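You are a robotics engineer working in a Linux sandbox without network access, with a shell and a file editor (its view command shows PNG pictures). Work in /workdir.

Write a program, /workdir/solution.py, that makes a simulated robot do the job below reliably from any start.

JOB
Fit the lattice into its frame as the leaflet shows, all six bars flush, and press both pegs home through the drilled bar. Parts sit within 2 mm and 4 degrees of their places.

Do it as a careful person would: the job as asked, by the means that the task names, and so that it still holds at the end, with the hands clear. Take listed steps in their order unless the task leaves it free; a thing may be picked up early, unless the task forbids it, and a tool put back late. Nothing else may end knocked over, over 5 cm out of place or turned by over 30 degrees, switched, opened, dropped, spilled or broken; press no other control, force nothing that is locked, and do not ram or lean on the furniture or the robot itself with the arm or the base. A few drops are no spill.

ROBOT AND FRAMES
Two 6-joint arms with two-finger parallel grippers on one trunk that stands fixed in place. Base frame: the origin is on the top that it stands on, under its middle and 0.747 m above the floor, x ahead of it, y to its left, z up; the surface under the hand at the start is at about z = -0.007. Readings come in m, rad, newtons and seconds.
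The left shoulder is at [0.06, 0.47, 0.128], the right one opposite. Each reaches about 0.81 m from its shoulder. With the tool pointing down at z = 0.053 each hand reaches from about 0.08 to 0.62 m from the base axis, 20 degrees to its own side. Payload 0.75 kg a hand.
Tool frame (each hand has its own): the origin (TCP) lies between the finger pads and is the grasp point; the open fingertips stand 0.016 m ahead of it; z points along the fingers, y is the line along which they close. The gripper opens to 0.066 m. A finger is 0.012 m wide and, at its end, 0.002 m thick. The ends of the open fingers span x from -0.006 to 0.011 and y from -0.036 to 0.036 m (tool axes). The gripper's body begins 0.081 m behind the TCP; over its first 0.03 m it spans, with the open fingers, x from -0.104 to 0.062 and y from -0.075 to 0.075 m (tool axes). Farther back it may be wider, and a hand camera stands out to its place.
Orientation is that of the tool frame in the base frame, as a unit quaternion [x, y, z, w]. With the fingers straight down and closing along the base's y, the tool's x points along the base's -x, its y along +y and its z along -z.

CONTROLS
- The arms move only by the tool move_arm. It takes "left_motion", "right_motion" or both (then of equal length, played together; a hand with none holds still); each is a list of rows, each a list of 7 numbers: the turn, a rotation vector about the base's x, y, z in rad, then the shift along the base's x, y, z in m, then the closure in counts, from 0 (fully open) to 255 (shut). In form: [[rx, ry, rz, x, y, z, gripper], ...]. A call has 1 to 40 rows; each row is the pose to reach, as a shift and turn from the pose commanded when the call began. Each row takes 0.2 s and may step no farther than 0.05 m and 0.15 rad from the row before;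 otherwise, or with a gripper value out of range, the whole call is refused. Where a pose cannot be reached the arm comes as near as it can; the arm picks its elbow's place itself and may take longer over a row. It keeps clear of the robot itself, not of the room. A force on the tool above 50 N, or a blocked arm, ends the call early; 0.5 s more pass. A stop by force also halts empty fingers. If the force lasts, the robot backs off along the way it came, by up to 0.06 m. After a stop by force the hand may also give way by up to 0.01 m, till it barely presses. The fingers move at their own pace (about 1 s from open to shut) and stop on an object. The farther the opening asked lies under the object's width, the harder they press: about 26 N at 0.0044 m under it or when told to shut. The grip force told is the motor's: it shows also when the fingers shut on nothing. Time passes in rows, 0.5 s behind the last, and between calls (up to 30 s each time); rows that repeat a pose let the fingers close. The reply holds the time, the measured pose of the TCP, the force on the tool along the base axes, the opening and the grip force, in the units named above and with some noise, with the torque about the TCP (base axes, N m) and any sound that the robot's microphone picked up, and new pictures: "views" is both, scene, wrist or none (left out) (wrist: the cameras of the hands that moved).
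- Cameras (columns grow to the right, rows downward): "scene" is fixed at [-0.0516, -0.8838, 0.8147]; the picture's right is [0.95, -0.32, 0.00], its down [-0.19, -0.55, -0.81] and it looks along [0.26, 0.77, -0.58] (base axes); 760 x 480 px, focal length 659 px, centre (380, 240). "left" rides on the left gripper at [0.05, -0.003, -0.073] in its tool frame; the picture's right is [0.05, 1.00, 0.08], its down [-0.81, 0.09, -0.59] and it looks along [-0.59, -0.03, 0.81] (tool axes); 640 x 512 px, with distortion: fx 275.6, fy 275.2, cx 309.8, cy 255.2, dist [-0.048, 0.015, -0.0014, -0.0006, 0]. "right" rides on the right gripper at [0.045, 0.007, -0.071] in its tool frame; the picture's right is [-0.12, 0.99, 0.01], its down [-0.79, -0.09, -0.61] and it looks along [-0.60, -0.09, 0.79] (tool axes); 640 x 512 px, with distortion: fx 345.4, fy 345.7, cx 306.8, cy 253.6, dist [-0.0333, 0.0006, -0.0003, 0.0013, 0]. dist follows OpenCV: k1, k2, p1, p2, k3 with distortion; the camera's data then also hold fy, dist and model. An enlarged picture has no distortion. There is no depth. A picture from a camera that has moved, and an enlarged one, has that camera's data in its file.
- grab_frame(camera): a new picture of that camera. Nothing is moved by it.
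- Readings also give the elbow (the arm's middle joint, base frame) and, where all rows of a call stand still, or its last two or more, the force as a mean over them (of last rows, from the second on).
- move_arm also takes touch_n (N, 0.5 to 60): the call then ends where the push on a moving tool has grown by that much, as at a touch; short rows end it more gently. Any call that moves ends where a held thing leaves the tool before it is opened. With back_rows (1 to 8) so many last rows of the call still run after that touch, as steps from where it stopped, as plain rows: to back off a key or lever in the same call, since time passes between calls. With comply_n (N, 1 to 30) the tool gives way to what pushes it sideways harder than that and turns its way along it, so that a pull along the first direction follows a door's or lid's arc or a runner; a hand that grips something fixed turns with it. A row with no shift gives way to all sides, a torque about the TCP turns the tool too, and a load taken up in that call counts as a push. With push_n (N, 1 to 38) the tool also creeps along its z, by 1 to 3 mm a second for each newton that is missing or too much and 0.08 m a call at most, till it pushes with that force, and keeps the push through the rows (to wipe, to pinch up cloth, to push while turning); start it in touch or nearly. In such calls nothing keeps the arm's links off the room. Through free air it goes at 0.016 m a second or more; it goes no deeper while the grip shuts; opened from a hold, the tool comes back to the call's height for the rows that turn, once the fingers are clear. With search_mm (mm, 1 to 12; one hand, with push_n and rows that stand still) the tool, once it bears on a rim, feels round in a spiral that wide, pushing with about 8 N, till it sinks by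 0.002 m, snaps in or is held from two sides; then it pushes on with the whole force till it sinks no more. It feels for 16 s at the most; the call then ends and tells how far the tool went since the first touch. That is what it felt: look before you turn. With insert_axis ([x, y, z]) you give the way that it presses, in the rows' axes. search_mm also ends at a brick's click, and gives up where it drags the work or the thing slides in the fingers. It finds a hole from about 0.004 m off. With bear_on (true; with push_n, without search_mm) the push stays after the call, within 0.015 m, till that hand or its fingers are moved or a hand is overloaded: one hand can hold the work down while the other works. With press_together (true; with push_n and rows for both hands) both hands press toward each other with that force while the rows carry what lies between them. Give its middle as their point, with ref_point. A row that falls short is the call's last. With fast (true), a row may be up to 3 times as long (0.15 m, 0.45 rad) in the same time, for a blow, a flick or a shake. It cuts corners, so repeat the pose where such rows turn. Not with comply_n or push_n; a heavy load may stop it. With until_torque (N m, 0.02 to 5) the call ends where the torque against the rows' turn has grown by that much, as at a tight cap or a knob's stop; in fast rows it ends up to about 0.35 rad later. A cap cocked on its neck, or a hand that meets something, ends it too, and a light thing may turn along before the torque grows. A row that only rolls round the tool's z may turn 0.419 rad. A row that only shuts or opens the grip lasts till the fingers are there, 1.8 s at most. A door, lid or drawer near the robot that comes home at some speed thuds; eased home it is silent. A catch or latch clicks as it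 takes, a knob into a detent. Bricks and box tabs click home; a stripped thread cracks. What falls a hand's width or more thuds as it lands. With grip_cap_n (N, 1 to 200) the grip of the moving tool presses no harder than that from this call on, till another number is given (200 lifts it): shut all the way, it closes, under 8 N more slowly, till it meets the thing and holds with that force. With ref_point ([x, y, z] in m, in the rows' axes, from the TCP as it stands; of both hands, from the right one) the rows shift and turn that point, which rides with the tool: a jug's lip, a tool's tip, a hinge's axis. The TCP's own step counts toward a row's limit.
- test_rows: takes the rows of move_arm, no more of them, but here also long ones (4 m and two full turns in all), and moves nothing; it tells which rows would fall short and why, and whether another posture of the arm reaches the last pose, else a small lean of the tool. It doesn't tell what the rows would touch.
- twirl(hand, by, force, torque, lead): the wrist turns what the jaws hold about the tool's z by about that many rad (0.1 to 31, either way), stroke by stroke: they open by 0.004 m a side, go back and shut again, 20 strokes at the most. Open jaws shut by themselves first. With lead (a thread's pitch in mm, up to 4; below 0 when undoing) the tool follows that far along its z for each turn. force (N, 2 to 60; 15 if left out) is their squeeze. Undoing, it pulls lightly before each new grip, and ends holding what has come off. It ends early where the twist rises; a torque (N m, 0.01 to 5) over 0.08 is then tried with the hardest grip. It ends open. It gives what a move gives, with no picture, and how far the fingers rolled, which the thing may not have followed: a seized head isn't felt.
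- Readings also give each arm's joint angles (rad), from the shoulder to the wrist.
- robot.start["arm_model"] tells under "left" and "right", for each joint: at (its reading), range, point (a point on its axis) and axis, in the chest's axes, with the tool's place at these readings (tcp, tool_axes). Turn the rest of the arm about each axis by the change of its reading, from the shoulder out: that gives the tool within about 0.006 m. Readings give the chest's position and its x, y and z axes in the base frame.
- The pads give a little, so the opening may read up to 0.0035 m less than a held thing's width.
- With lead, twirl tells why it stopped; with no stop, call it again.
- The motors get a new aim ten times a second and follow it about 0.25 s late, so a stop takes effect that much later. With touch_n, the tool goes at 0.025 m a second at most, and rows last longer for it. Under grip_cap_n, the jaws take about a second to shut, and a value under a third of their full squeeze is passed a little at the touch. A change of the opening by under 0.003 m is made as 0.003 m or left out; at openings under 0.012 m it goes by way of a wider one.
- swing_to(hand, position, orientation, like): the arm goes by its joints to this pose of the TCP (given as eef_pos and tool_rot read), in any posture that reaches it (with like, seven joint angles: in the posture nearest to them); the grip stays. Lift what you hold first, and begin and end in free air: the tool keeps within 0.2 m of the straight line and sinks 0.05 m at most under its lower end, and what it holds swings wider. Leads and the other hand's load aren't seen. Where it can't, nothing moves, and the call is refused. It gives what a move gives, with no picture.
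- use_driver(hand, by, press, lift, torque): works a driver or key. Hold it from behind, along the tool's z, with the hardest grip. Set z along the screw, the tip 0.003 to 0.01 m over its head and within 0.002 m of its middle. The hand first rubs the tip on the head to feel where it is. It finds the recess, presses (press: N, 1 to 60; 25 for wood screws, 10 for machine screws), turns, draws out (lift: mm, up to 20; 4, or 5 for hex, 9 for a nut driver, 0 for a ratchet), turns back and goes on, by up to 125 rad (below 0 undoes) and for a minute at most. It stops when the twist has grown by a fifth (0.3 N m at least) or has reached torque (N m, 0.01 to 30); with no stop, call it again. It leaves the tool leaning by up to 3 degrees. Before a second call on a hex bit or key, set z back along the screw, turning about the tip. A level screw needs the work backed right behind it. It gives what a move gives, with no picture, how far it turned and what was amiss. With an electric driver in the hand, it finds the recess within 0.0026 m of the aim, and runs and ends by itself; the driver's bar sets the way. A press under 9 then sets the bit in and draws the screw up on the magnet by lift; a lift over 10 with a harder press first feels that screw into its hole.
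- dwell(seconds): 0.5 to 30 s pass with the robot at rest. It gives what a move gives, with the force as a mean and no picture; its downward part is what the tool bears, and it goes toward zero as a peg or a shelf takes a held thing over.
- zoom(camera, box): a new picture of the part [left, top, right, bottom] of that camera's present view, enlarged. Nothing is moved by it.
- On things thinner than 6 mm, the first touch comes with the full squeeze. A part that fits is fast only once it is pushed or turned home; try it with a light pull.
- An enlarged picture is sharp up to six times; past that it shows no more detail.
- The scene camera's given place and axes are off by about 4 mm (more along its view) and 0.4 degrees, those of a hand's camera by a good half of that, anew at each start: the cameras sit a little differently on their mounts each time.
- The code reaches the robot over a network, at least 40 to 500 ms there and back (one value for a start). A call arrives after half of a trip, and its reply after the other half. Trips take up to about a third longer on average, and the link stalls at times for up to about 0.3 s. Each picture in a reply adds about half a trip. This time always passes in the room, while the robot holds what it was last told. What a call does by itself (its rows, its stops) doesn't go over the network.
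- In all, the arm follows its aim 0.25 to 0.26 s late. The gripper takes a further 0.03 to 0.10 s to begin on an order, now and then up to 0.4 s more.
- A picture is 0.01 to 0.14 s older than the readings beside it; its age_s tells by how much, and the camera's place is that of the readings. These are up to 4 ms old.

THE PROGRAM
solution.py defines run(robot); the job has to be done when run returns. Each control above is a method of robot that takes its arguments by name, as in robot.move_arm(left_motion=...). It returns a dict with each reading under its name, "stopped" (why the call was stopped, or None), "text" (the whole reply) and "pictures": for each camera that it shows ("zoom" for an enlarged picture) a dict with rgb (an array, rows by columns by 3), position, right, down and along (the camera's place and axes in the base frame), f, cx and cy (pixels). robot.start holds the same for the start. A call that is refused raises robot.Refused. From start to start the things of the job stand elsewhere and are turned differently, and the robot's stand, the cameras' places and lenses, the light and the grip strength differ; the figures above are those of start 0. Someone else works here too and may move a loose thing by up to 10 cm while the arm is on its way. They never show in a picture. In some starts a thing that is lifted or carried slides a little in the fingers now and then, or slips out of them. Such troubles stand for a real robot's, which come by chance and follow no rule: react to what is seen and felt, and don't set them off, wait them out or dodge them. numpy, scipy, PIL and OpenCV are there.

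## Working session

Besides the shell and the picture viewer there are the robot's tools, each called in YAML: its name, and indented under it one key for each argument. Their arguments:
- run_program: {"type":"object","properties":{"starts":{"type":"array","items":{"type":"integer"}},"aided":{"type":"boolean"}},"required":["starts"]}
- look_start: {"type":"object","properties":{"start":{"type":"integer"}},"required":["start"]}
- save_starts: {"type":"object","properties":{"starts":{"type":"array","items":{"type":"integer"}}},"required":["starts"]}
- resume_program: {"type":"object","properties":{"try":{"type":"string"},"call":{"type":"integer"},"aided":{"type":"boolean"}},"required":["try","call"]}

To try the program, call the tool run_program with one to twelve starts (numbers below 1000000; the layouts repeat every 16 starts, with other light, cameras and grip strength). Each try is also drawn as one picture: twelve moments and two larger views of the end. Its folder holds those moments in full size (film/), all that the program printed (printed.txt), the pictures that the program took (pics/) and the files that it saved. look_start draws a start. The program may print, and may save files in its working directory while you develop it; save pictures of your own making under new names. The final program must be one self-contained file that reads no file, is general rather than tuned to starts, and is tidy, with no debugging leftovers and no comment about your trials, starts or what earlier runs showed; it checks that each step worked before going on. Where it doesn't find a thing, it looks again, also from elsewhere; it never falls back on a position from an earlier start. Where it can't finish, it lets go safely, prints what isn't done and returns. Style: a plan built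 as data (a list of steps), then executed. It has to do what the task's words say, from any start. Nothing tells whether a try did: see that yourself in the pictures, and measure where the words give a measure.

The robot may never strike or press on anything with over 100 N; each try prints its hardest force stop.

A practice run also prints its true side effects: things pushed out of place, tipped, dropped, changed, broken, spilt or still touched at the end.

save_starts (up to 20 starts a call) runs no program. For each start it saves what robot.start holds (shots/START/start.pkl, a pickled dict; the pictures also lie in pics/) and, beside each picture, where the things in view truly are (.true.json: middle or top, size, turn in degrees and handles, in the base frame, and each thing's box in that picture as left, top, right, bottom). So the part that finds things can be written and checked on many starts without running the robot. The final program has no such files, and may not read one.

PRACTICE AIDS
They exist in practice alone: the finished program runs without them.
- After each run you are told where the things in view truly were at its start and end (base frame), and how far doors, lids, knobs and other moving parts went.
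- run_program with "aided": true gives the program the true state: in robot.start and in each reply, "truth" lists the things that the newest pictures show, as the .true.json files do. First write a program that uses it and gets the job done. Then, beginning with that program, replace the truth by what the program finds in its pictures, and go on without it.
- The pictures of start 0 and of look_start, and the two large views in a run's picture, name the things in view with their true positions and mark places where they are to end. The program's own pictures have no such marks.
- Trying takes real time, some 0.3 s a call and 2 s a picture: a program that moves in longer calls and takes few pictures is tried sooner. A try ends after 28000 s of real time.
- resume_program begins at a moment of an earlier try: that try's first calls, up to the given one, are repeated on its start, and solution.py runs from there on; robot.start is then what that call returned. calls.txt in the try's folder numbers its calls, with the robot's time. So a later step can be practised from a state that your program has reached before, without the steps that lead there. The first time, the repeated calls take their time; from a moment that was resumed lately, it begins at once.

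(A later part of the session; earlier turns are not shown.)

```bash
cd /workdir && cat src/a_geo.py src/b_vis.py
```

```text
"""Fits a six-bar lattice into its frame and pegs it.

The hand cameras map the table and calibrate both arms against the frame. Every part is then
measured from close by, picked, measured again in the hand, seated and checked in a picture.
"""
import contextlib
import itertools
from collections import namedtuple

import cv2
import numpy as np
from scipy.spatial.transform import Rotation

# Proportions of the kit, as fractions of the frame's side. The side itself is measured.
WIDTH, HEIGHT, RAIL, SPACING, NOTCH, LAP = 0.0634, 0.0975, 0.0761, 0.229, 0.0652, 0.0768
UPPER_CUT, LOWER_CUT = 0.0483, 0.0499
HOLE_AT, HOLE_RADIUS, PEG_RADIUS, PEG_LENGTH = 0.462, 0.0168, 0.016, 0.144
BLOCK, PEG_AT, PEG_FOOT = (0.339, 0.153, 0.085), 0.085, 0.0425

BARS = ('pale', 'brown', 'drilled')
TOPPLED, UPTURNED = 'toppled ', 'upturned '  # put before the kind of a bar that lies on its side, or upside down
STATES = ('', TOPPLED, UPTURNED)
NAMES = {state + kind: f'{state}{kind} bar' for state in STATES for kind in BARS}
NAMES.update(peg='peg', block='peg block', frame='frame')


class Trouble(Exception):
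    """A step did not work out."""


def cheapest(options):
    """Of tuples that begin with a cost, the one that costs least."""
    return min(options, key=lambda option: option[0])


def best_first(matches):
    """Tuples that begin with a rating, from the highest down."""
    return sorted(matches, key=lambda match: -match[0])


# ---------------------------------------------------------------- poses (4 x 4 matrices)

def turn(vector):
    return cv2.Rodrigues(np.asarray(vector, float))[0]


def turn_of(R):
    return Rotation.from_matrix(R).as_rotvec()


def pose(R, p=(0, 0, 0)):
    T = np.eye(4)
    T[:3, :3], T[:3, 3] = R, p
    return T


def flat(x, y, z, yaw=0.0):
    return pose(turn([0, 0, yaw]), [x, y, z])


def inv(T):
    return pose(T[:3, :3].T, -T[:3, :3].T @ T[:3, 3])


def apply(T, points):
    return np.asarray(points) @ T[:3, :3].T + T[:3, 3]


def shifted(T, shift):
    return pose(T[:3, :3], T[:3, 3] + shift)


def raised(T, dz):
    return shifted(T, [0, 0, dz])


def nudged(T, step):
    """T after a shift step[:3] and a turn step[3:] about its own origin, both in base axes."""
    return pose(turn(step[3:]) @ T[:3, :3], T[:3, 3] + step[:3])


def about(point, vector):
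    """The motion that turns about a point."""
    return pose(turn(vector), point - turn(vector) @ point)


def gap(A, B):
    """The step that nudges B to A."""
    return np.r_[A[:3, 3] - B[:3, 3], turn_of(A[:3, :3] @ B[:3, :3].T)]


def yaw_of(T):
    return np.arctan2(-T[0, 1], T[1, 1])


def roll_of(T):
    return np.arctan2(T[2, 1], T[2, 2])


def unrolled(T):
    return T @ pose(turn([-roll_of(T), 0, 0]))


def wrap(angle, period=2 * np.pi):
    return (angle + period / 2) % period - period / 2


def norm(v):
    return np.linalg.norm(v, axis=-1)


def unit(v):
    return v / (norm(v)[..., None] + 1e-12)


def hand_turn(yaw, lean=0.0):
    """A hand that points down, its camera looking along yaw, its fingers swung that way by lean."""
    return turn([0, 0, yaw]) @ turn([0, -lean, 0]) @ np.diag([-1.0, 1.0, -1.0])


# ---------------------------------------------------------------- seeing

LIGHT = np.array([0.3, 0.35, 0.35])
RED = np.array([1.0, -0.4, -0.6])
WARM = LIGHT + 2 * RED
BROWN = np.array([0.85, -0.5, -0.5])
# Points just inside a dowel's outline, then just outside: along it in half lengths, across and past its ends in radii.
DOWEL_PROBES = np.array([[[(along, side * (1 + out), 0) for along in np.linspace(-0.8, 0.8, 5)]
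                          + [(end, 0.4 * side, end * out) for end in (-1, 1)] for side in (-1, 1)]
                         for out in (-0.45, 0.6)])


class View:
    """A picture with its camera model."""

    def __init__(self, picture):
        self.rgb = np.asarray(picture['rgb'])[..., :3].astype(np.float32)
        axes = np.column_stack([picture['right'], picture['down'], picture['along']])
        self.pose = pose(Rotation.from_matrix(axes).as_matrix(), picture['position'])
        self.focal = np.array([picture['f'], picture.get('fy', picture['f'])])
        self.centre = np.array([picture['cx'], picture['cy']]) - 0.5
        self.dist = np.asarray(picture.get('dist', np.zeros(5)), float)
        self.size = np.array(self.rgb.shape[1::-1])
        self.arm = self.joints = None
        soft = cv2.GaussianBlur(self.rgb, (0, 0), 1.0)
        top = soft.max(2)
        black = (top < 0.36 * np.percentile(top, 75)) & (top - soft.min(2) < 8 + 0.25 * top)
        black = cv2.morphologyEx(black.astype(np.uint8), cv2.MORPH_OPEN, np.ones((7, 7)))
        self.robot_mask = black.astype(np.float32)

    def mask(self, corners, covered):
        """Notes whether the robot covers what lies within these corners."""
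        outline = np.linspace(corners, np.roll(corners, -1, 0), 8, axis=1).reshape(-1, 3)
        cv2.fillPoly(self.robot_mask, [self.project(outline).astype(np.int32)], int(covered))

    def project(self, points):
        local = apply(inv(self.pose), points)
        depth = np.maximum(local[..., 2], 1e-3)
        x, y = local[..., 0] / depth, local[..., 1] / depth
        k1, k2, p1, p2, k3 = self.dist
        r = np.minimum(x * x + y * y, 3.0)
        near = r < 3.0
        u = x * k + near * (2 * p1 * x * y + p2 * (r + 2 * x * x))
        v = y * k + near * (2 * p2 * x * y + p1 * (r + 2 * y * y))
        return np.stack([u, v], -1) * self.focal + self.centre

    def sample(self, uv, image=None):
        image = self.rgb if image is None else image
        where = uv.reshape(len(uv), -1, 2).astype(np.float32)
        values = cv2.remap(image, where, None, cv2.INTER_LINEAR, borderMode=cv2.BORDER_REPLICATE)
        return values.reshape(uv.shape[:-1] + image.shape[2:])

    def shows(self, uv):
        """Which pixels lie in the picture and are not covered by the robot."""
        return ((uv > 2) & (uv < self.size - 3)).all(-1) & (self.sample(uv, self.robot_mask) < 0.3)


class Timber:
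    """A box with box-shaped cuts and round holes. Its top stands out from its surroundings by the tint."""

    def __init__(self, size, cuts, holes, tint):
        self.half, self.tint = np.array(size) / 2, tint
        cuts = np.clip(np.reshape(cuts, (-1, 2, 3)), -self.half, self.half)
        ticks = [np.unique(np.r_[-h, h, cuts[..., a].ravel()].round(9)) for a, h in enumerate(self.half)]
        middles = np.stack(np.meshgrid(*[(t[1:] + t[:-1]) / 2 for t in ticks], indexing='ij'), -1)
        solid = np.ones(middles.shape[:3], bool)
        for low, high in cuts:
            solid &= ~((middles > low) & (middles < high)).all(-1)
        self.boxes = np.array([[[ticks[a][cell[a] + e] for a in range(3)] for e in (0, 1)]
                               for cell in np.argwhere(solid)])
        self.tops = self.boxes[self.boxes[:, 1, 2] > self.half[2] - 1e-6]
        self.top_points = self.tops.mean(1) * [1, 1, 0] + [0, 0, self.half[2]]
        rows, axis = [], np.eye(3)
        for a, b, c in ((0, 1, 2), (1, 2, 0), (2, 0, 1)):
            cells = np.pad(solid, 1).transpose(a, b, c)
            for i, j, k in np.ndindex(len(ticks[a]) - 1, len(ticks[b]), len(ticks[c])):
                around = cells[i + 1, j:j + 2, k:k + 2]
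                if around.sum() != 1:
                    continue
                out_b, out_c = 1 - 2 * np.argwhere(around)[0]
                low, high = ticks[a][i:i + 2]
                count = max(14 if a == 1 and abs(ticks[0][k]) == ticks[0][-1] else 1, round((high - low) / 0.003))
                for s in low + (np.arange(count) + 0.5) * (high - low) / count:
                    point = s * axis[a] + ticks[b][j] * axis[b] + ticks[c][k] * axis[c]
                    rows.append([point, axis[a], out_b * axis[b], out_c * axis[c]])
        for (x, radius), angle in itertools.product(holes, np.arange(14) * np.pi / 7):
            outward, along, up = turn([0, 0, angle])
            rows.append([radius * outward + [x, 0, self.half[2]], along, up, -outward])
        self.rim = np.array(rows).transpose(1, 0, 2)

    def distance(self, T, points):
        """How far the nearest of the points keeps from this piece."""
        points = apply(inv(T), points)[:, None]
        return np.maximum(self.boxes[:, 0] - points, points - self.boxes[:, 1]).max(-1).min()

    def hides(self, T, view, points):
        """Which of the points this piece covers in the view."""
        points = apply(inv(T), points)
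        ray = apply(inv(T), view.pose[:3, 3]) - points
        scale = norm(ray)[:, None] / np.where(np.abs(ray) < 1e-9, 1e-9, ray)
        enter, leave = 0.0003, norm(ray)[:, None]
        for a in range(3):
            t0, t1 = [(self.boxes[None, :, e, a] - points[:, a, None]) * scale[:, a, None] for e in (0, 1)]
            enter, leave = np.maximum(enter, np.minimum(t0, t1)), np.minimum(leave, np.maximum(t0, t1))
        return (leave > enter).any(1)

    def edges(self, T, view):
        """Edge points that face the camera, each with its direction, its inner side and its tint."""
        points, along, one, two = self.rim @ T[:3, :3].T
        points = points + T[:3, 3]
        ray = unit(view.pose[:3, 3] - points)
        a, b = (ray * one).sum(1), (ray * two).sum(1)
        swap = (b + 2 * (two[:, 2] > 0.7) * (b > 0) > a + 2 * (one[:, 2] > 0.7) * (a > 0))[:, None]
        face, inward = np.where(swap, two, one), -np.where(swap, one, two)
        top = face[:, 2] > 0.7
        keep = (np.maximum(a, b) > 0.12) & (inward[:, 2] < 0.7) & ~self.hides(T, view, points)
        return points[keep], along[keep], inward[keep], np.outer(top[keep], self.tint)


class Dowel:
    """A dark cylinder along its z axis."""

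    def __init__(self, radius, length):
        self.half = np.array([radius, radius, length / 2])

    def edges(self, T, view):
        radius, _, half = self.half
        eye = apply(inv(T), view.pose[:3, 3])
        rows = [[[0, s * radius, z], [0, 0, 1], [0, -s, 0]]
                for s in (-1, 1) for z in np.linspace(-0.85, 0.85, 14) * half]
        for end, a in itertools.product((-1, 1), np.linspace(-1, 1, 14)):
            x, y = np.cos(a) * np.sign(half - end * eye[2]), np.sin(a)
            rows.append([[radius * x, radius * y, end * (half - 0.0004)], [-y, x, 0], [0, 0, -end]])
        facing = T @ flat(0, 0, 0, np.arctan2(eye[1], eye[0]))
        points, along, inward = np.array(rows).transpose(1, 0, 2) @ facing[:3, :3].T
        return points + T[:3, 3], along, inward, np.tile(-LIGHT, (len(points), 1))

    def contrast(self, middles, axes, views):
        """For each middle and axis, how steadily a dowel there looks browner than what lies beside and beyond it."""
        radius, _, half = self.half
        total, weights = 0, 0.3
        for view in views:
            rays = unit(view.pose[:3, 3] - middles)
            across = unit(np.cross(axes, rays))
            beyond = radius * np.cross(rays, across)
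            along = half * axes + beyond * np.abs((axes * rays).sum(1, keepdims=True))
            basis = np.stack([along, radius * across, beyond], 1)
            uv = view.project(middles[:, None, None, None] + DOWEL_PROBES @ basis[:, None, None])
            inner, outer = np.moveaxis(np.log(view.sample(uv) + 12) @ BROWN, 1, 0)
            weight = view.shows(uv).mean((1, 2, 3)) > 0.4
            total, weights = total + weight * np.tanh((inner - outer).min(1) / 0.06).mean(1), weights + weight
        return total / weights

    def search(self, point, views):
        """Where a dowel shows best, lying any way near this point: (contrast, pose)."""
        random = np.random.default_rng(0)
        middles, axes = random.normal(point, 0.004, (1500, 3)), unit(random.normal(size=(1500, 3)))
        for scatter in (0.002, 0.0015, 0.001, 0.0006, 0):
            contrast = self.contrast(middles, axes, views)
            best = np.repeat(np.argsort(-contrast)[:10], 40)
            middles = random.normal(middles[best], scatter)
            axes = unit(random.normal(axes[best], scatter / self.half[2]))
        x, y, z = axes[0] * np.sign(axes[0, 2])
        return contrast.max(), pose(turn([0, 0, np.arctan2(y, x)]) @ turn([0, np.arccos(z), 0]), middles[0])


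def make_shape(kind, side):
    """The model of one kind of part, for a frame of this side."""
    top, half = HEIGHT / 2, NOTCH / 2
    lines = (-SPACING, 0, SPACING)
    from_above = [[(x - half, -1, top - UPPER_CUT), (x + half, 1, 1)] for x in lines]
    from_below = [[(x - half, -1, -1), (x + half, 1, LOWER_CUT - top)] for x in lines]
    laps = [[(x - LAP, -1, -1), (x + LAP, 1, LOWER_CUT - top)] for x in (-0.5, 0.5)]
    if kind == 'peg':
        return Dowel(PEG_RADIUS * side, PEG_LENGTH * side)
    if kind == 'frame':
        window = [[(RAIL - 0.5, RAIL - 0.5, -1), (0.5 - RAIL, 0.5 - RAIL, 1)]]
        size, cuts = (1, 1, HEIGHT), window + from_above + np.array(from_above)[..., [1, 0, 2]].tolist()
    elif kind == 'block':
        size, cuts = BLOCK, []
    else:
        size, cuts = (1, WIDTH, HEIGHT), laps + (from_above if 'pale' in kind else from_below)
    if kind.startswith(TOPPLED):
        size, cuts = [np.array(x)[..., [0, 2, 1]] for x in (size, cuts)]
    if kind.startswith(UPTURNED):
        cuts = np.sort(np.array(cuts) * [1, 1, -1], axis=1)
    holes = [(x, HOLE_RADIUS) for x in (-HOLE_AT, HOLE_AT) if kind == 'drilled']
    tint = LIGHT if kind == 'frame' or 'pale' in kind else WARM
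    return Timber(*[np.array(x) * side for x in (size, cuts, holes)], tint)


Fit = namedtuple('Fit', 'pose support count cov')


def edge_hits(view, uv, tangent, normal, tint, reach):
    """The three strongest colour steps across each edge point: offsets in pixels, and strengths."""
    step = 0.5 if reach < 8 else 1.0
    s = np.arange(-np.ceil(reach) - 2, np.ceil(reach) + 2.01, step)
    line = uv[:, None] + s[:, None] * normal[:, None]
    profile = view.sample(line[:, :, None] + np.linspace(-1, 1, 5)[:, None] * tangent[:, None, None]).mean(2)
    x = np.arange(-2, 2.01, step)
    kernel = x * np.exp(-x * x)
    slope = cv2.filter2D(profile, -1, kernel[None] / (kernel @ x), borderType=cv2.BORDER_REPLICATE)
    size = np.sqrt((slope * slope).mean(2) + 2 * slope.var(2))
    fitting = ((slope / (profile + 12) * tint[:, None]).sum(2) >= 0) & view.shows(line + 2 * normal[:, None])
    a, b, c = size[:, :-2], size[:, 1:-1], size[:, 2:]
    peaks = np.where((b > a) & (b >= c) & (b > 2.5) & (np.abs(s[1:-1]) <= reach) & fitting[:, 1:-1], b, 0)
    offsets = s[1:-1] + step * 0.5 * (a - c) / np.minimum(a - 2 * b + c, -1e-6)
    best = np.argsort(-peaks, 1)[:, :3]
    strength = np.take_along_axis(peaks, best, 1)
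    strength *= strength > 0.25 * strength[:, :1]
    return np.where(strength > 0, np.take_along_axis(offsets, best, 1), 0), strength


def edge_evidence(shape, T, view, others, reach, tinted):
    """For each edge point in view: its motion with the pose, nearby hits, and its search range."""
    points, along, inward, tint = shape.edges(T, view)
    uv = view.project(points)
    keep = ((uv > 2) & (uv < view.size - 3)).all(1)
    for other, place in others:
        keep &= ~other.hides(place, view, points + 0.0004 * (unit(view.pose[:3, 3] - points) - inward) - [0, 0, 0.0008])
    if keep.sum() < 3:
        return None
    points, along, inward, tint, uv = [x[keep] for x in (points, along, inward, tint, uv)]
    tangent = view.project(points + 0.0009 * along) - uv
    normal = unit(tangent[:, ::-1] * [1, -1])
    normal *= np.sign(((view.project(points + 0.001 * inward) - uv) * normal).sum(1) + 1e-9)[:, None]
    motion = np.stack([((view.project(points + 1e-5 * e) - uv) * normal).sum(1) / 1e-5 for e in np.eye(3)], 1)
    ranges = np.maximum(reach * norm(motion), 1.8)
    offsets, strength = edge_hits(view, uv, tangent, normal, tint * tinted, np.percentile(ranges, 80))
    motion = np.c_[motion, np.cross(points - T[:3, 3], motion)]
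    return motion, offsets, strength / (strength + 6), ranges, view.shows(uv + 2 * normal)


def fit(shape, T, views, spread, others=(), reach=0.004, tinted=True):
    """Lays the shape's edges onto the pictures' edges.

    spread is how far the pose may be off, in the shape's own axes; others are the (shape, pose)
    pairs that may cover it. The support is the share of its visible edge points that were found.
    """
    first, axes = T, np.kron(np.eye(2), T[:3, :3])
    prior = axes @ np.diag(np.asarray(spread, float) ** -2) @ axes.T
    for width in [w for w in (0.008, 0.008, 0.006, 0.004, 0.003, 0.002, 0.001, 0.001) if w <= reach]:
        evidence = [e for e in (edge_evidence(shape, T, view, others, width, tinted) for view in views) if e]
        if not evidence:
            return Fit(T, 0.0, 0, np.linalg.inv(prior))
        motion, offsets, trust, ranges, shown = [np.concatenate(x) for x in zip(*evidence)]
        step, pull, index = np.zeros(6), prior @ gap(first, T), np.arange(len(motion))
        for share in (0.6, 0.5, 0.4, 0.3, 0.3, 0.3):
            sigma = share * ranges
            likely = trust * np.exp(-0.5 * ((offsets - (motion @ step)[:, None]) / sigma[:, None]) ** 2)
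            weight = likely.max(1) / (2 * sigma) ** 2
            information = motion.T @ (motion * weight[:, None]) + prior
            step = np.linalg.solve(information, motion.T @ (weight * offsets[index, likely.argmax(1)]) + pull)
        T = nudged(T, step)
    found = likely.max(1) > 0.1
    return Fit(T, found.sum() / max((shown | found).sum(), 8), found.sum(), np.linalg.inv(information))


def merit(found):
    return found.support * min(1, found.count / 30)


def lengthwise(T, span):
    """Poses along T's length, up to span either way, the nearest first."""
    return [T @ flat(x, 0, 0) for x in sorted(np.arange(-span, span + 0.001, 0.005).round(3), key=abs)]


def fit_along(shape, T, views, spread, others=(), span=0.025):
    """The best of several fits along the shape's length, where its long edges give no hold."""
    T = fit(shape, T, views, spread, others, reach=0.006).pose
    return max((fit(shape, S, views, spread, others, reach=0.003) for S in lengthwise(T, span)), key=merit)


def darkness(views, point, radius, cover=None):
    """How much darker a spot on a level face is than the wood round it: near 1 for a hole."""
    ring = np.array([[np.cos(a), np.sin(a), 0] for a in np.arange(8) * np.pi / 4]) * radius
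    values = []
    for view in views:
        uv = view.project(point + np.array([0.4 * ring, 1.6 * ring]))
        steep = unit(view.pose[:3, 3] - point)[2] > 0.75
        if steep and view.shows(uv[1]).all() and not (cover and cover[0].hides(cover[1], view, point[None])[0]):
            inner, outer = np.median(view.sample(uv)[..., 0], axis=1)
            values.append(1 - inner / max(inner, outer, 1))
    return np.mean(values) if values else 0.0


def brownness(points, views):
    """How red and dark these points look."""
    pixels = [(view, view.project(points)) for view in views]
    colours = np.concatenate([view.sample(uv)[view.shows(uv)] for view, uv in pixels])
    return np.median(np.log(colours + 12) @ BROWN) if len(colours) else -np.inf


class Chart:
    """Pictures laid onto a level plane, as if seen from straight above."""
    CELL = 0.002

    def __init__(self, views, z, low, high):
        self.z, self.low, self.layers = z, low, []
        x, y = [np.arange(a, b, self.CELL) for a, b in zip(low, high)]
        grid = np.stack(np.broadcast_arrays(x[None], y[:, None], z), -1)
        for view in views:
            uv = view.project(grid)
            shown = cv2.erode(view.shows(uv).astype(np.uint8), np.ones((5, 5)))
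            weight = shown * unit(view.pose[:3, 3] - grid)[..., 2] ** 8
            self.layers.append((cv2.GaussianBlur(np.log(view.sample(uv) + 12), (0, 0), 0.9), weight))

    def inflow(self, tint):
        """Summed over a patch, this tells how steadily the tint grows across the patch's outline."""
        total = 0
        for colour, weight in self.layers:
            dy, dx = np.gradient(colour @ tint)
            size = np.hypot(dx, dy) + 0.04
            total = total - weight * (np.gradient(dx / size, axis=1) + np.gradient(dy / size, axis=0))
        return (total / (0.02 + sum(weight for _, weight in self.layers))).astype(np.float32)

    def spots(self, tint, count):
        """The middles of the small patches that stand out most by the tint."""
        score = cv2.GaussianBlur(self.inflow(tint), (0, 0), 1.2)
        score *= score == cv2.dilate(score, np.ones((3, 3)))
        rows, columns = np.unravel_index(np.argsort(-score, axis=None)[:count], score.shape)
        return np.c_[columns, rows, np.zeros(count)] * self.CELL + [*self.low, self.z]

    def matches(self, shape, count, span=180):
        """The (score, pose) pairs where the outline of the shape's top fits best."""
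        r = int(norm(shape.half[:2]) / self.CELL) + 2
        stencil = np.zeros((8 * r + 1, 8 * r + 1), np.float32)
        for (x0, y0, _), (x1, y1, _) in np.round(shape.tops / self.CELL * 4 + 4 * r + 0.5).astype(int):
            stencil[y0:y1, x0:x1] = 1
        outline = sum(np.abs(np.diff(stencil, axis=a)).sum() for a in (0, 1)) / 4
        stencil, inflow = cv2.blur(stencil, (5, 5)) / outline, self.inflow(shape.tint)
        best, yaws = np.full_like(inflow, -1), np.zeros_like(inflow)
        for degrees in range(-span // 2, span // 2, 2):
            warp = cv2.getRotationMatrix2D((4 * r, 4 * r), -degrees, 0.25) - [0, 0, 3 * r]
            kernel = cv2.warpAffine(stencil, warp, (2 * r + 1, 2 * r + 1))
            score = cv2.filter2D(inflow, -1, kernel, borderType=cv2.BORDER_CONSTANT)
            yaws[score > best] = np.radians(degrees)
            best = np.maximum(best, score)
        rows, columns = np.indices(best.shape) * self.CELL
        places, found = columns + self.low[0] + 1j * (rows + self.low[1]), []
        for _ in range(count):
            j = np.unravel_index(best.argmax(), best.shape)
            found.append((best[j], flat(places[j].real, places[j].imag, self.z - shape.half[2], yaws[j])))
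            away = (places - places[j]) * np.exp(-1j * yaws[j])
            best[(np.abs(away.real) < shape.half[0]) & (np.abs(away.imag) < 1.5 * shape.half[1])] = -1
        return found
```

```bash
cd /workdir && cat src/c_arm.py
```

```text
# ---------------------------------------------------------------- the arms

JOINTS = [0, 1, 3, 4, 5, 6]
SAG = np.array([0, 0.014, 0.02, 0, -0.004, 0])  # where the soft joints rest, against their command
DRAG = np.array([0.004, 0.003, 0.008, 0.0015, 0.002, 0.003])  # how far friction holds them back
DRAG_BY_REACH = np.array([0, 0.03, 0, 0, 0, 0])
STIFFNESS = np.array([170, 170, 160, 80, 80, 80])  # N m per rad
FULL_OPENING, HAND_LENGTH, SHUT_FINGERTIP = 0.066, 0.2, 0.0185
FINGER = np.array([(0.004, y, z) for y, z in (
    (0.002, 0.018), (0.006, 0.018), (0.036, -0.017), (0.062, -0.02), (0.062, -0.062), (0.004, -0.062))])
BETWEEN_FINGERS = np.array([(0.004, -1, -0.062), (0.004, 1, -0.062), (0.004, 1, 0.06), (0.004, -1, 0.06)])
EASY_REACH, FULL_REACH = 0.52, 0.597  # from the shoulder to the wrist


class Arm:
    """One arm: its calibrated kinematics, and moves that allow for its sag and friction."""

    def __init__(self, robot, name):
        self.robot, self.name, self.sign = robot, name, 1 if name == 'left' else -1
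        start = robot.start
        model, chest = start['arm_model'][name], np.array(start['chest position'])
        self.rest, self.range, points, axes = [np.array(model[key], float)[JOINTS]
                                               for key in ('at', 'range', 'point', 'axis')]
        self.points, self.axes = points + chest, unit(axes)
        self.shoulder = self.points[1]
        self.tip = pose(Rotation.from_matrix(np.transpose(model['tool_axes'])).as_matrix(), model['tcp'] + chest)
        self.bias, self.mount, self.sag = np.zeros(6), np.zeros(6), SAG.copy()
        self.lens = inv(self.read_pose(start)) @ View(start['pictures'][name]).pose
        self.jaws, self.heard_snap = FULL_OPENING, False
        self.note(start)
        self.command = self.forward(self.joints - SAG)[0]

    def read_pose(self, reply):
        return pose(Rotation.from_quat(reply[self.name + '_tool_rot']).as_matrix(), reply[self.name + '_eef_pos'])

    def note(self, reply):
        """Takes in the readings of a reply, and its picture if it has one."""
        picture = reply.get('pictures', {}).get(self.name)
        self.view = View(picture) if picture else None
        read = self.view.pose @ inv(self.lens) if picture else self.read_pose(reply)
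        self.joints = self.inverse(read, np.array(reply[self.name + '_joint angles'])[JOINTS])
        self.opening, self.force = reply[self.name + '_opening'], np.array(reply[self.name + '_ft_force'])
        self.heard_snap |= 'snap' in str(reply.get('heard'))
        if picture:
            half = self.opening / 2
            self.view.mask(apply(read, BETWEEN_FINGERS * [1, half + 0.002, 1]), False)
            for side in (-1, 1):
                self.view.mask(apply(read, (FINGER + [0, half, 0]) * [1, side, 1]), True)
            self.view.arm, self.view.joints, self.view.pose = self, self.joints, self.camera(self.joints)[0]

    @property
    def tool(self):
        return self.forward(self.joints + self.bias)[0]

    def forward(self, joints):
        """The tool's pose at these joint angles, and how it moves with each."""
        R, t, axes, points = np.eye(3), np.zeros(3), [], []
        for axis, point, angle in zip(self.axes, self.points, joints - self.rest):
            axes.append(R @ axis)
            points.append(R @ point + t)
            R = R @ turn(axis * angle)
            t = points[-1] - R @ point
        T = pose(R, t) @ self.tip
        return T, np.hstack([np.cross(axes, T[:3, 3] - points), axes]).T

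    def camera(self, joints):
        """The camera's true pose at these readings, and how it moves with bias and mount."""
        T, motion = self.forward(joints + self.bias)
        C = T @ nudged(self.lens, self.mount)
        motion[:3] += np.cross(motion[3:].T, C[:3, 3] - T[:3, 3]).T
        return C, np.hstack([motion, np.kron(np.eye(2), T[:3, :3])])

    def wrist(self, T):
        """From the shoulder to the wrist."""
        return T[:3, 3] - HAND_LENGTH * T[:3, 2] - self.shoulder

    def bearings(self, T):
        """The way the arm points, and how far the hand is twisted against that."""
        x, y, _ = self.wrist(T)
        return np.arctan2(y, x), wrap(yaw_of(T) - np.arctan2(y, x))

    def inverse(self, T, joints=None):
        if joints is None:
            wrist = self.wrist(T)
            bearing, twist = self.bearings(T)
            bend = np.arccos(min(norm(wrist) / (FULL_REACH + 0.009), 0.98))
            slope, dip = np.arccos(unit(wrist)[2]), np.arctan2(T[:2, 2] @ unit(wrist[:2]), -T[2, 2])
            joints = np.array([-self.sign * bearing, slope - bend - 0.2, 2 * bend + 0.2, 0,
                               max(np.pi - dip - slope - bend, 0.4), self.sign * twist])
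        for _ in range(25):
            reached, motion = self.forward(joints)
            step = np.linalg.solve(motion.T @ motion + 1e-6 * np.eye(6), motion.T @ gap(T, reached))
            joints = joints + step * 0.3 / max(np.abs(step).max(), 0.3)
            joints[2] = max(joints[2], 0.25)
            if np.abs(step).max() < 1e-3:
                break
        return joints

    def strain(self, T):
        """How awkward a pose is for this arm; infinite where it is out of reach."""
        reach = norm(self.wrist(T))
        if reach > FULL_REACH or norm(self.wrist(T)[:2]) < 0.105:
            return np.inf
        joints = self.inverse(T)
        if joints[4] < 0.3 or (joints < self.range[:, 0] + 0.12).any() or (joints > self.range[:, 1] - 0.12).any():
            return np.inf
        return (max(0, reach - EASY_REACH) / 0.06) ** 3 + (joints[5] / 3) ** 2 + 4 * max(0, 0.8 - joints[4]) ** 2

    def cramp(self, T):
        """How far a pose winds the forearm up, or folds the hand against the upper arm; 1 is too far."""
        _, _, elbow, roll, _, _ = self.inverse(T)
        return abs(roll) / (1.3 if elbow < 2.6 else 0.6)

    def within_reach(self, T):
        """The pose, drawn toward the shoulder if need be, so that the elbow never straightens."""
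        return shifted(T, unit(self.wrist(T)) * min(0, FULL_REACH + 0.003 - norm(self.wrist(T))))

    def line(self, A, B, step):
        """Poses on the straight way from A to B, the hand twisting the way that the wrist allows."""
        a, b = sum(self.bearings(A)), sum(self.bearings(B))
        lean = turn([0, 0, -a]) @ A[:3, :3]
        tilt = turn_of(turn([0, 0, -b]) @ B[:3, :3] @ lean.T)
        shift = B[:3, 3] - A[:3, 3]
        count = int(max(norm(shift), np.hypot(b - a, norm(tilt)) / 3.5) / step) + 1
        return [pose(turn([0, 0, a + (b - a) * s]) @ turn(tilt * s) @ lean, A[:3, 3] + shift * s)
                for s in np.arange(1, count + 1) / count]

    def play(self, commands, **options):
        """Sends commanded poses as rows, split so as to keep within the limits of a row and a call."""
        commands = list(commands)
        closure = float(np.clip(255 * (1 - self.jaws / FULL_OPENING), 0, 255))
        while commands:
            rows, last = [], self.command
            while commands and len(rows) < 40 and norm(gap(last, self.command)[3:]) < 2.8:
                step = gap(commands[0], last)
                parts = np.ceil(max(norm(step[:3]) / 0.048, norm(step[3:]) / 0.13))
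                last = nudged(last, step / parts) if parts > 1 else commands.pop(0)
                rows.append(np.roll(gap(last, self.command), 3).tolist() + [closure])
            reply = self.robot.move_arm(**{self.name + '_motion': rows}, **({} if commands else options))
            self.command = last
            self.note(reply)
            if reply['stopped']:
                self.give_up(reply['stopped'])

    def give_up(self, why):
        """Drops the commanded pose, as the robot does after a stop."""
        self.sag, self.command = SAG.copy(), self.forward(self.joints - SAG)[0]
        raise Trouble(f'the {self.name} arm stopped: {why}')

    def go(self, *goals, step=0.03, touching=False, push=0, look=False):
        """Moves through true tool poses, then presses down with up to push newtons.

        In free air it learns the joints' sag from where they end.
        """
        joints = self.joints + self.bias
        drag = DRAG + DRAG_BY_REACH * max(0, norm((goals[-1][:3, 3] - self.shoulder)[:2]) - 0.24)
        lead = np.clip((self.inverse(self.command, self.joints) - self.joints + self.sag) / drag, -1, 1)
        gain = 1 if norm(gap(goals[-1], self.tool)[:3]) > 0.012 else 0.6
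        travel, commands = np.zeros(6), []
        for A, B in zip((self.tool,) + goals, goals):
            for T in self.line(A, B, step):
                change = self.inverse(self.within_reach(T), joints) - joints
                joints = joints + change
                lead, travel = np.clip(lead + change / 0.001, -1, 1), np.clip(travel + change / 0.005, -1, 1)
                aim = np.clip(joints - self.bias - self.sag + drag * lead, *(self.range + [0.03, -0.03]).T)
                commands.append(self.forward(aim)[0])
        give = -self.forward(joints)[1][2] / STIFFNESS
        commands += [self.forward(aim + give * force)[0] for force in np.arange(push, 0, -1.5)[::-1]]
        self.play(commands + commands[-1:] * (2 * look), **({'views': 'wrist'} if look else {}))
        if not (touching or push or self.force[2] > 14):
            lag = self.joints - aim
            sag = np.where(np.abs(travel) > 0.99, lag + drag * travel, np.clip(self.sag, lag - drag, lag + drag))
            self.sag = self.sag + gain * (sag - self.sag)
            if np.abs(self.sag - SAG).max() > 0.15:
                self.give_up('it fell far short of its goal')
        return self.view

    def bear_down(self, force):
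        """Presses down by this many newtons more."""
        aim, give = self.inverse(self.command, self.joints), -self.forward(self.joints)[1][2] / STIFFNESS
        self.play([self.forward(aim + give * force * share)[0] for share in (0.25, 0.5, 0.75, 1)])

    def press(self, force, done):
        """Bears down harder and harder, up to this force, till done() is true or the arm stops."""
        with contextlib.suppress(Trouble):
            for _ in range(force // 3 + 2):
                if done() or self.force[2] > force:
                    break
                self.bear_down(3)
                say('bear', round(self.tool[2, 3] * 1e3, 1), self.force)

    def steer(self, goal, point):
        """The goal, tilted about a point so that the fine wrist joints make the sideways correction."""
        error = (self.wrist(self.tool) - self.wrist(goal)) * [1, 1, 0]
        lever = self.wrist(goal) + self.shoulder - point
        tilt = np.clip(np.cross([0, 0, 1], error) / lever[2], -0.025, 0.025)
        return about(point, tilt) @ goal

    def grip(self, opening):
        self.jaws = opening
        self.play([self.command] * 2)

    def holds(self):
        """Whether something keeps the fingers from shutting."""
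        self.play([self.command] * 4)
        return self.jaws == 0 and self.opening > 0.003


def calibrate(arms, sightings, frame, side):
    """Finds the joints' and cameras' offsets, with the frame's pose and side, from sightings of it.

    A sighting holds a view, the frame's pose in that camera for a side of 1, and its covariance.
    """
    spread = np.r_[np.tile([0.03] * 6 + [0.003] * 3 + [0.004] * 3, 2), np.ones(5)]
    wobble = np.diag([0.0005 ** 2] * 3 + [0.002 ** 2] * 3)
    for _ in range(5):
        offsets = np.concatenate([np.r_[arm.bias, arm.mount] for arm in arms] + [np.zeros(5)])
        information, pull = np.diag(spread ** -2), -offsets / spread ** 2
        for view, seen, cov in sightings:
            camera, camera_motion = view.arm.camera(view.joints)
            T = camera @ pose(seen[:3, :3], seen[:3, 3] * side)
            ray, lever, motion = T[:3, 3] - camera[:3, 3], np.eye(6), np.zeros((6, 29))
            lever[:3, 3:] = np.cross(np.eye(3), ray).T
            first = 12 * arms.index(view.arm)
            motion[:, first:first + 12] = lever @ camera_motion
            motion[[0, 1, 2, 5], [24, 25, 26, 27]] = -1
            motion[:3, 28] = ray
            error, weight = gap(T, frame), np.linalg.inv(cov + lever @ wobble @ lever.T)
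            weight /= 1 + error @ weight @ error / 20
            information += motion.T @ weight @ motion
            pull -= motion.T @ weight @ error
        step = np.linalg.solve(information, pull)
        for arm, part in zip(arms, step[:24].reshape(2, 2, 6)):
            arm.bias, arm.mount = arm.bias + part[0], arm.mount + part[1]
        frame, side = nudged(frame, np.r_[step[24:27], 0, 0, step[27]]), side * (1 + step[28])
    return frame, side
```

```bash
cd /workdir && cat src/d_bench.py
```

```text
# ---------------------------------------------------------------- what is where

# How far a pose may be off: along, across and up in m, then roll, pitch and yaw in rad.
ON_TABLE = (0.005, 0.004, 0.003, 0.005, 0.005, 0.03)
ASKEW = (0.005, 0.004, 0.006, 0.12, 0.06, 0.03)
IN_OTHER_HAND = (0.004, 0.008, 0.008, 0.02, 0.06, 0.06), (0.001, 0.004, 0.006, 0.01, 0.06, 0.03)  # at each of two looks
IN_BLOCK = (0.0005, 0.0005, 0.0005, 0.01, 0.01, 0.01)
LOST = (0.003, 0.003, 0.003, 0.3, 0.3, 0.001)
ANYHOW = (0.02, 0.02, 0.02, 0.06, 0.06, 0.06)
STRAY = 0.1  # how far someone else may move a loose part
LINES = {'pale': (-1, 0, 1), 'brown': (-1, 1), 'drilled': (0,), 'peg': (-1, 1)}
Part = namedtuple('Part', 'kind pose')
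Place = namedtuple('Place', 'kind line')


class Assembly:
    """Shapes that move as one: (shape, pose within the whole) pairs."""

    def __init__(self, members):
        self.members = members

    def edges(self, T, view):
        return [np.concatenate(x) for x in zip(*[shape.edges(T @ at, view) for shape, at in self.members])]

    def hides(self, T, view, points):
        return np.any([shape.hides(T @ at, view, points) for shape, at in self.members], axis=0)


def spot_frame(view):
    """The frame in a picture from an uncalibrated camera: its fit, and the side that it seems to have."""
    chart = Chart([view], 0.017, (-0.02, -0.38), (0.58, 0.42))
    shapes = [make_shape('frame', side) for side in np.arange(0.19, 0.285, 0.01)]
    found = best_first((*chart.matches(shape, 1, span=90)[0], shape) for shape in shapes)
    return max(((fit(shape, T, [view], ANYHOW, reach=0.008), 2 * shape.half[0]) for _, T, shape in found[:3]),
               key=lambda pair: pair[0].support)


class Bench:
    """The frame (its x axis through the two holes), the places filled so far, and the loose parts."""

    def __init__(self, frame, side, views):
        self.side, self.height = side, HEIGHT * side
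        self.shapes = {kind: make_shape(kind, side) for kind in NAMES}
        self.filled, self.loose, self.block, self.vacated, self.mistaken = [], [], [], [], []
        floors = [[x * side, 0, (HEIGHT / 2 - UPPER_CUT) * side] for x in (-HOLE_AT, HOLE_AT)]
        ways = [frame, frame @ flat(0, 0, 0, np.pi / 2)]
        holes = [sum(darkness(views, p, PEG_RADIUS * side, (self.shapes['frame'], T)) for p in apply(T, floors))
                 for T in ways]
        say('holes', np.round(holes, 2))
        if abs(holes[0] - holes[1]) < 0.2:
            raise Trouble("the frame's holes are not seen")
        self.frame, self.origin, self.kit_ys = ways[np.argmax(holes)], frame[:3, 3], [frame[1, 3]]
        table = list(itertools.product(*[np.linspace(-0.25, 0.25, 5) * side] * 2, [-self.height / 2]))
        self.cast = {arm: np.mean([brownness(apply(frame, points), [view for view in views if view.arm is arm])
                                   for points in (table, self.shapes['frame'].top_points)])
                     for arm in {view.arm for view in views}}

    def seat(self, place):
        """Where the part of a place belongs, within the frame."""
        if place.kind == 'peg':
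            return flat(place.line * HOLE_AT * self.side, 0, (PEG_LENGTH - HEIGHT) / 2 * self.side)
        return flat(0, 0, 0, np.pi / 2 * (place.kind == 'pale')) @ flat(0, place.line * SPACING * self.side, 0)

    def goal(self, place):
        return self.frame @ self.seat(place)

    def open_places(self, kind):
        return [Place(kind, line) for line in LINES[kind] if (kind, line) not in self.filled]

    def count(self, kind):
        return sum(place.kind == kind for place in self.filled)

    def stock(self, kind):
        """The loose parts of a kind, whichever way up."""
        parts = [part for part in self.loose if kind in part.kind]
        if not parts:
            raise Trouble(f'no loose {NAMES[kind]} is seen')
        return parts

    def take(self, T):
        """Strikes the part at T off the loose ones."""
        part = min(self.loose, key=lambda part: norm(gap(part.pose, T)[:3]))
        self.loose = [other for other in self.loose if other is not part]
        self.mistaken = [other for other in self.mistaken if norm(gap(other.pose, T)[:3]) > 0.02]
        self.vacated += [T] * self.stands(part.kind, T)

    def room(self, points):
        """How far each point keeps from the frame, the block and the loose parts."""
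        things = [(self.shapes['frame'], self.frame)] + self.block + [(self.shapes[p.kind], p.pose) for p in self.loose]
        return np.min([(np.abs(apply(inv(T), points)) - shape.half).max(-1) for shape, T in things], axis=0)

    def finger_room(self, kind, tool):
        """The gaps on either side of a bar, along the y axis of a hand that grips it at this pose."""
        ys = self.shapes[kind].half[1] + 0.001 * np.arange(0.5, 30)
        points = [[[(x, side * y, 0.012) for x in (-0.007, 0.011)] for y in ys] for side in (-1, 1)]
        return 0.001 * np.cumprod(self.room(apply(tool, points)).min(-1) > 0, axis=1).sum(1)

    def tightness(self, kind, tool):
        """A cost for a grip that leaves a finger little room."""
        return np.clip((0.01 - self.finger_room(kind, tool).min()) / 0.003, 0, 3)

    def free_spots(self):
        """Where bars have lain and there is still room for one, with the fingers."""
        return [T for T in self.vacated if self.room(np.linspace(*self.ends(T), 20)).min() > 0.018]

    def table(self):
        return self.frame[2, 3] - self.height / 2

    def clearance(self, points):
        """How far these points keep from the wood of the panel and the block."""
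        things = [(shape, self.frame @ at) for shape, at in self.panel().members] + self.block
        return min(shape.distance(T, points) for shape, T in things)

    def ends(self, T):
        return apply(T, np.outer((-0.5, 0.5), [self.side, 0, 0]))

    def proud(self, T):
        """How far the two ends of a bar at T stand above the frame."""
        return apply(inv(self.frame), self.ends(T))[:, 2]

    def is_leaning(self, T):
        return abs(roll_of(T)) > 0.3

    def is_askew(self, T):
        """Whether a bar at T rests on something else than the table."""
        return self.proud(T).max() > 0.007 or abs(roll_of(T)) > 0.1

    def stands(self, kind, T):
        """Whether this is a bar that stands upright on the table."""
        return kind in BARS and not self.is_askew(T)

    def is_flush(self, place, view):
        found = fit(self.shapes[place.kind], self.goal(place), [view], (0.002, 0.0003, 0.005, 0.002, 0.05, 0.002),
                    [(self.panel(), self.frame)])
        say('CHECK', found, self.goal(place))
        return found.support > 0.55 and self.proud(found.pose).max() < 0.002

    def confirm(self, place, view):
        """Notes a place as filled, if the view shows its bar flush. Tells whether it does."""
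        self.filled.append(place)
        with contextlib.suppress(Trouble):
            self.follow_frame(view)
            if self.is_flush(place, view):
                return True
        self.filled.pop()
        return False

    def peg_top(self, place, view):
        """The top of the peg that stands in a hole. It may stand high, and lean."""
        shape, home = self.shapes['peg'], self.goal(place)
        top, toward = shape.half * [0, 0, 1], unit((view.pose[:3, 3] - home[:3, 3]) * [1, 1, 0])
        guesses = [raised(about(apply(home, -top), lean * toward) @ home, rise)
                   for rise in np.linspace(0, 0.016, 5) for lean in (0, -0.07, 0.07, -0.14, 0.14)]
        found = max((fit(shape, T, [view], (0.0005, 0.0005, 0.002, 0.03, 0.03, 0.001), [(self.panel(), self.frame)],
                         reach=0.002, tinted=False) for T in guesses), key=lambda f: f.support * f.count ** 0.3)
        say('peg', found, home)
        return apply(found.pose if found.support > 0.65 else raised(home, 0.01), top)

    def is_in_hole(self, place, T):
        """Whether a peg at T stands well in the hole of this place."""
        off = apply(inv(self.goal(place)), T[:3, 3])
        return norm(off[:2]) < 0.005 and off[2] < self.height - 0.005 and T[2, 2] > 0.95

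    def gapes(self, place, view):
        """Whether a peg's hole shows black and empty."""
        mouth = apply(self.frame, [place.line * HOLE_AT * self.side, 0, self.height / 2])
        say('dark', round(darkness([view], mouth, HOLE_RADIUS * self.side), 2))
        return darkness([view], mouth, HOLE_RADIUS * self.side) > 0.6

    def panel(self):
        bars = [(self.shapes[p.kind], self.seat(p)) for p in self.filled if p.kind != 'peg']
        return Assembly([(self.shapes['frame'], np.eye(4))] + bars)

    def surroundings(self, T):
        """What may cover a part that lies at T."""
        near = [p for p in self.loose if p.kind != 'peg' and 0.015 < norm(gap(p.pose, T)[:3]) < self.side]
        return [(self.panel(), self.frame)] + self.block + [(self.shapes[p.kind], p.pose) for p in near]

    def seems_shifted(self, kind, T, view):
        """Whether a bar fits the view better somewhere else along its length."""
        merits = [merit(fit(self.shapes[kind], S, [view], ON_TABLE, reach=0.002, tinted=False))
                  for S in lengthwise(T, STRAY)]
        say('shifted', round(max(merits[5:]) - max(merits[:3]), 2))
        return max(merits[5:]) > max(merits[:3]) + 0.015

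    def follow_frame(self, view, held=()):
        """Measures the frame anew, as it slides a little whenever something is pressed into it."""
        panel = self.panel()
        found = fit(panel, self.frame, [view], (0.004, 0.004, 0.003, 0.004, 0.004, 0.02),
                    [(panel, self.frame), *held], reach=0.008)
        say('frame', found, self.frame)
        if merit(found) < 0.56:
            raise Trouble('the frame is not where it was')
        self.frame = found.pose

    def find_frame(self, chart, views):
        """Looks for the frame all over the table, in case it has been moved."""
        (_, T), = chart.matches(self.shapes['frame'], 1, span=90)
        T = flat(*T[:3, 3], yaw_of(self.frame) + wrap(yaw_of(T) - yaw_of(self.frame), np.pi / 2))
        found = max((fit(self.panel(), guess, self.best_views(self.shapes['frame'], guess, views), ON_TABLE,
                         [(self.panel(), guess)], reach=0.008) for guess in (self.frame, T)), key=merit)
        say('refound', found, self.frame)
        if merit(found) < 0.6:
            raise Trouble('the frame is not seen')
        self.frame = flat(*found.pose[:3, 3], yaw_of(found.pose))

    def best_views(self, shape, T, views):
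        def remoteness(view):
            return norm(view.pose[:3, 3] - T[:3, 3]) - view.shows(view.project(apply(T, shape.rim[0]))).mean()
        return sorted(views, key=remoteness)[:2]

    def runs_along(self, T, lines):
        """Whether a bar at T is the same as one at any of these poses."""
        return any((np.abs(apply(inv(S), self.ends(T)))[:, :2] < (self.side, 0.012)).all() for S in lines)

    def is_over_frame(self, T):
        return np.abs(apply(inv(self.frame), T[:3, 3])).max() < self.side / 2

    def is_fixed(self, T):
        """Whether what seems to be a loose bar at T is a rail, or a bar that is in."""
        empty = [self.goal(place) for kind in BARS for place in self.open_places(kind)]
        return self.is_over_frame(T) and self.proud(T).max() < 0.65 * self.height and not self.runs_along(T, empty)

    def is_new(self, T):
        return not self.is_fixed(T) and not self.runs_along(T, [part.pose for part in self.loose])

    def search(self, shape, chart, views, count):
        """The likeliest places of a thing of this shape that stands on the table, as (rating, pose) pairs."""
        rough = []
        for score, T in chart.matches(shape, 20):
            if score > 0.45 and not self.is_over_frame(T):
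                fits = [(fit(shape, T, [view], ON_TABLE), view) for view in self.best_views(shape, T, views)]
                found, view = max(fits, key=lambda pair: merit(pair[0]))
                rough.append((score + found.support / 2, score, found.pose, view))
        fine = [(score, fit_along(shape, T, [view], ON_TABLE)) for _, score, T, view in best_first(rough)[:count]]
        return [(score + found.support / 2, found.pose) for score, found in fine]

    def postures(self, shape, lift):
        """How a fallen bar may lie beneath the face that it shows: (pose from that of a flat one, spread) pairs."""
        options = [(np.eye(4), ASKEW if lift else ON_TABLE)]
        options += [(pose(turn([0, pitch, 0])), ASKEW) for pitch in (-0.15, 0.15) if lift]
        return options + [(about(shape.half * [0, 0, 1], [roll, 0, 0]), ASKEW) for roll in (-0.55, 0.55) if not lift]

    def search_fallen(self, kind, views):
        """Like search, for a bar that may lie on any face or on other parts: (rating, pose, state) triples."""
        rough = []
        for state, lift in itertools.product(STATES, (0, 0.5, 1)):
            shape = self.shapes[state + kind]
            chart = self.chart(views, 2 * shape.half[2] + lift * self.height, self.kit_ys)
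            for score, T in chart.matches(shape, 20, 360 if state == TOPPLED else 180):
                if score > 0.3 and min(self.kit_ys) - STRAY < T[1, 3] < max(self.kit_ys) + STRAY and self.is_new(T):
                    pair = self.best_views(shape, T, views)
                    found, spread = max(((fit(shape, T @ posture, pair, spread, reach=0.006), spread)
                                         for posture, spread in self.postures(shape, lift)), key=lambda f: merit(f[0]))
                    if self.is_new(found.pose):
                        rough.append((merit(found) + score / 2, score, found.pose, pair, spread, state))
        fine = [(score, fit_along(self.shapes[state + kind], T, pair, spread, span=0.05), state)
                for _, score, T, pair, spread, state in best_first(rough)[:10]]
        return [(merit(found) + score / 2, found.pose, state) for score, found, state in fine]

    def way_up(self, kind, T, views):
        """The state of a bar that stands on edge: upright or upturned."""
        pair = self.best_views(self.shapes[kind], T, views)
        merits = [merit(fit_along(self.shapes[state + kind], T, pair, ON_TABLE)) for state in ('', UPTURNED)]
        say('way', kind, np.array(merits))
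        return UPTURNED if merits[1] > merits[0] + 0.1 else ''

    def sort_of(self, T, views):
        """Tells the bars apart: by their colour against that of the frame and the table, and by their holes."""
        shape = self.shapes['brown']
        view = self.best_views(shape, T, views)[0]
        if brownness(apply(T, shape.top_points), [view]) < self.cast[view.arm] + 0.045:
            return 'pale'
        holes = sum(max(darkness(views, apply(T, [x * self.side + shift, 0, self.height / 2]), HOLE_RADIUS * self.side)
                        for shift in np.linspace(-0.006, 0.006, 7)) for x in (-HOLE_AT, HOLE_AT))
        say('holes', round(holes, 2))
        return 'drilled' if holes > 0.45 else 'brown'

    def chart(self, views, height, ys=(-0.5, 0.56)):
        """The table round these values of y, charted at this height above it."""
        return Chart(views, self.table() + height, (-0.1, min(ys) - 0.22), (0.7, max(ys) + 0.22))

    def take_stock(self, views, strict=True):
        """Finds the frame and the loose parts in pictures of the whole table, the plainest to see first."""
        chart, standing = self.chart(views, self.height), {}
        self.find_frame(chart, views)
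        self.loose, self.block = [], []
        for kinds in filter(self.missing, (BARS[:1], BARS[1:])):
            found = self.search(self.shapes[kinds[0]], chart, views, len(self.missing(kinds)) + 3)
            standing[kinds] = [(rating, T, '') for rating, T in found]
            self.note_bars(kinds, standing[kinds], views, 1.1)
        self.kit_ys += [part.pose[1, 3] for part in self.loose]
        for kinds in filter(self.missing, standing):
            self.note_bars(kinds, self.search_fallen(kinds[0], views), views, 1.05 if strict else 1.0)
            self.note_bars(kinds, standing[kinds], views, 1.05)
        self.find_pegs(chart, views)

    def missing(self, kinds):
        """One entry for each bar of these kinds that is neither fitted nor found."""
        return [kind for kind in kinds
                for _ in range(len(self.open_places(kind)) - sum(kind in part.kind for part in self.loose))]

    def mistakes(self, T):
        """The kinds that close looks at this place have set right."""
        return [part.kind for part in self.mistaken if norm(gap(part.pose, T)[:3]) < 0.02]

    def note_bars(self, kinds, candidates, views, least):
        """Notes the best rated of the candidates as the missing bars of these kinds."""
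        for rating, T, state in best_first(candidates):
            missing = self.missing(kinds)
            if not missing or rating < least - 0.15 or not self.is_new(T):
                continue
            say('candidate', state + kinds[0], round(rating, 2), T[:3, 3], round(yaw_of(T), 2), self.proud(T) * 1e3, round(roll_of(T), 2))
            known = self.mistakes(T)
            kind = known[-1] if known else self.sort_of(T, views)
            if kind in kinds and rating > least:
                kind = kind if kind in missing else missing[0]
                state = state if state == TOPPLED else self.way_up(kind, T, views)
                seated = [place for place in self.open_places(kind)
                          if norm(gap(self.goal(place), T)[:3]) < 0.003 and self.proud(T).max() < 0.002]
                self.filled += seated
                self.loose += [] if seated else [Part(state + kind, T)]

    def find_pegs(self, chart, views):
        """Notes the block and its pegs. Only a slanting view tells a peg from an empty hole."""
        block, options = self.shapes['block'], []
        z = PEG_FOOT + PEG_LENGTH / 2 - BLOCK[2] / 2
        slots = [flat(x * self.side, 0, z * self.side) for x in (-PEG_AT, PEG_AT)]
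        for rating, T in self.search(block, chart, views, 3):
            support = np.zeros(2)
            for view in views:
                if 0.5 < unit(view.pose[:3, 3] - T[:3, 3])[2] < 0.92:
                    seen = fit(block, T, [view], ON_TABLE).pose
                    support = np.maximum(support, [self.fit_peg(seen @ slot, view, seen).support for slot in slots])
            options.append((rating + support.max() / 2, T, support))
            say('candidate', 'block', round(rating, 2), T[:3, 3], support)
        if options:
            _, T, support = best_first(options)[0]
            self.block = [(block, T)]
            self.loose += [Part('peg', T @ slot) for slot, seen in zip(slots, support)
                           if seen > 0.65 and not self.mistakes(T @ slot)]

    def find_lost_peg(self, views, near, reach):
        """The pose of a peg that stands, leans or lies within this reach of a point."""
        shape, things, options = self.shapes['peg'], [(self.panel(), self.frame)] + self.block, []
        known = [part.pose for part in self.loose] + [self.goal(place) for place in self.filled if place.kind == 'peg']
        charts = [Chart(views, self.table() + height, near[:2] - reach, near[:2] + reach)
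                  for height in np.arange(0.004, 0.04, 0.008)]
        rough = [shape.search(spot, views) for chart in charts for spot in chart.spots(BROWN, int(300 * reach))]
        for contrast, T in best_first(rough)[:30]:
            if all(norm(gap(S, T)[:3]) > 0.012 for S in known):
                found = fit(shape, T, views, LOST, things, reach=0.003, tinted=False)
                options.append((contrast + found.support * min(1, found.count / 100), found.pose))
        rating, T = best_first(options or [(0, None)])[0]
        say('lost', np.array([o[0] for o in best_first(options)[:4]]), *([T[:3, 3] * 1e3, np.degrees(np.arccos(T[2, 2])).round()] if options else []))
        if rating < 1.15:
            raise Trouble('no loose peg is seen')
        return T

    def fit_peg(self, T, view, block, reach=0.001, tinted=True):
        return fit(self.shapes['peg'], T, [view], IN_BLOCK, [(self.shapes['block'], block)], reach, tinted)

    def move_block(self, T):
        """Notes a new pose of the block, with its pegs. Gives the motion."""
        (shape, old), = self.block
        motion = T @ inv(old)
        self.block = [(shape, T)]
        self.loose = [Part('peg', motion @ part.pose) if part.kind == 'peg' else part for part in self.loose]
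        return motion
```

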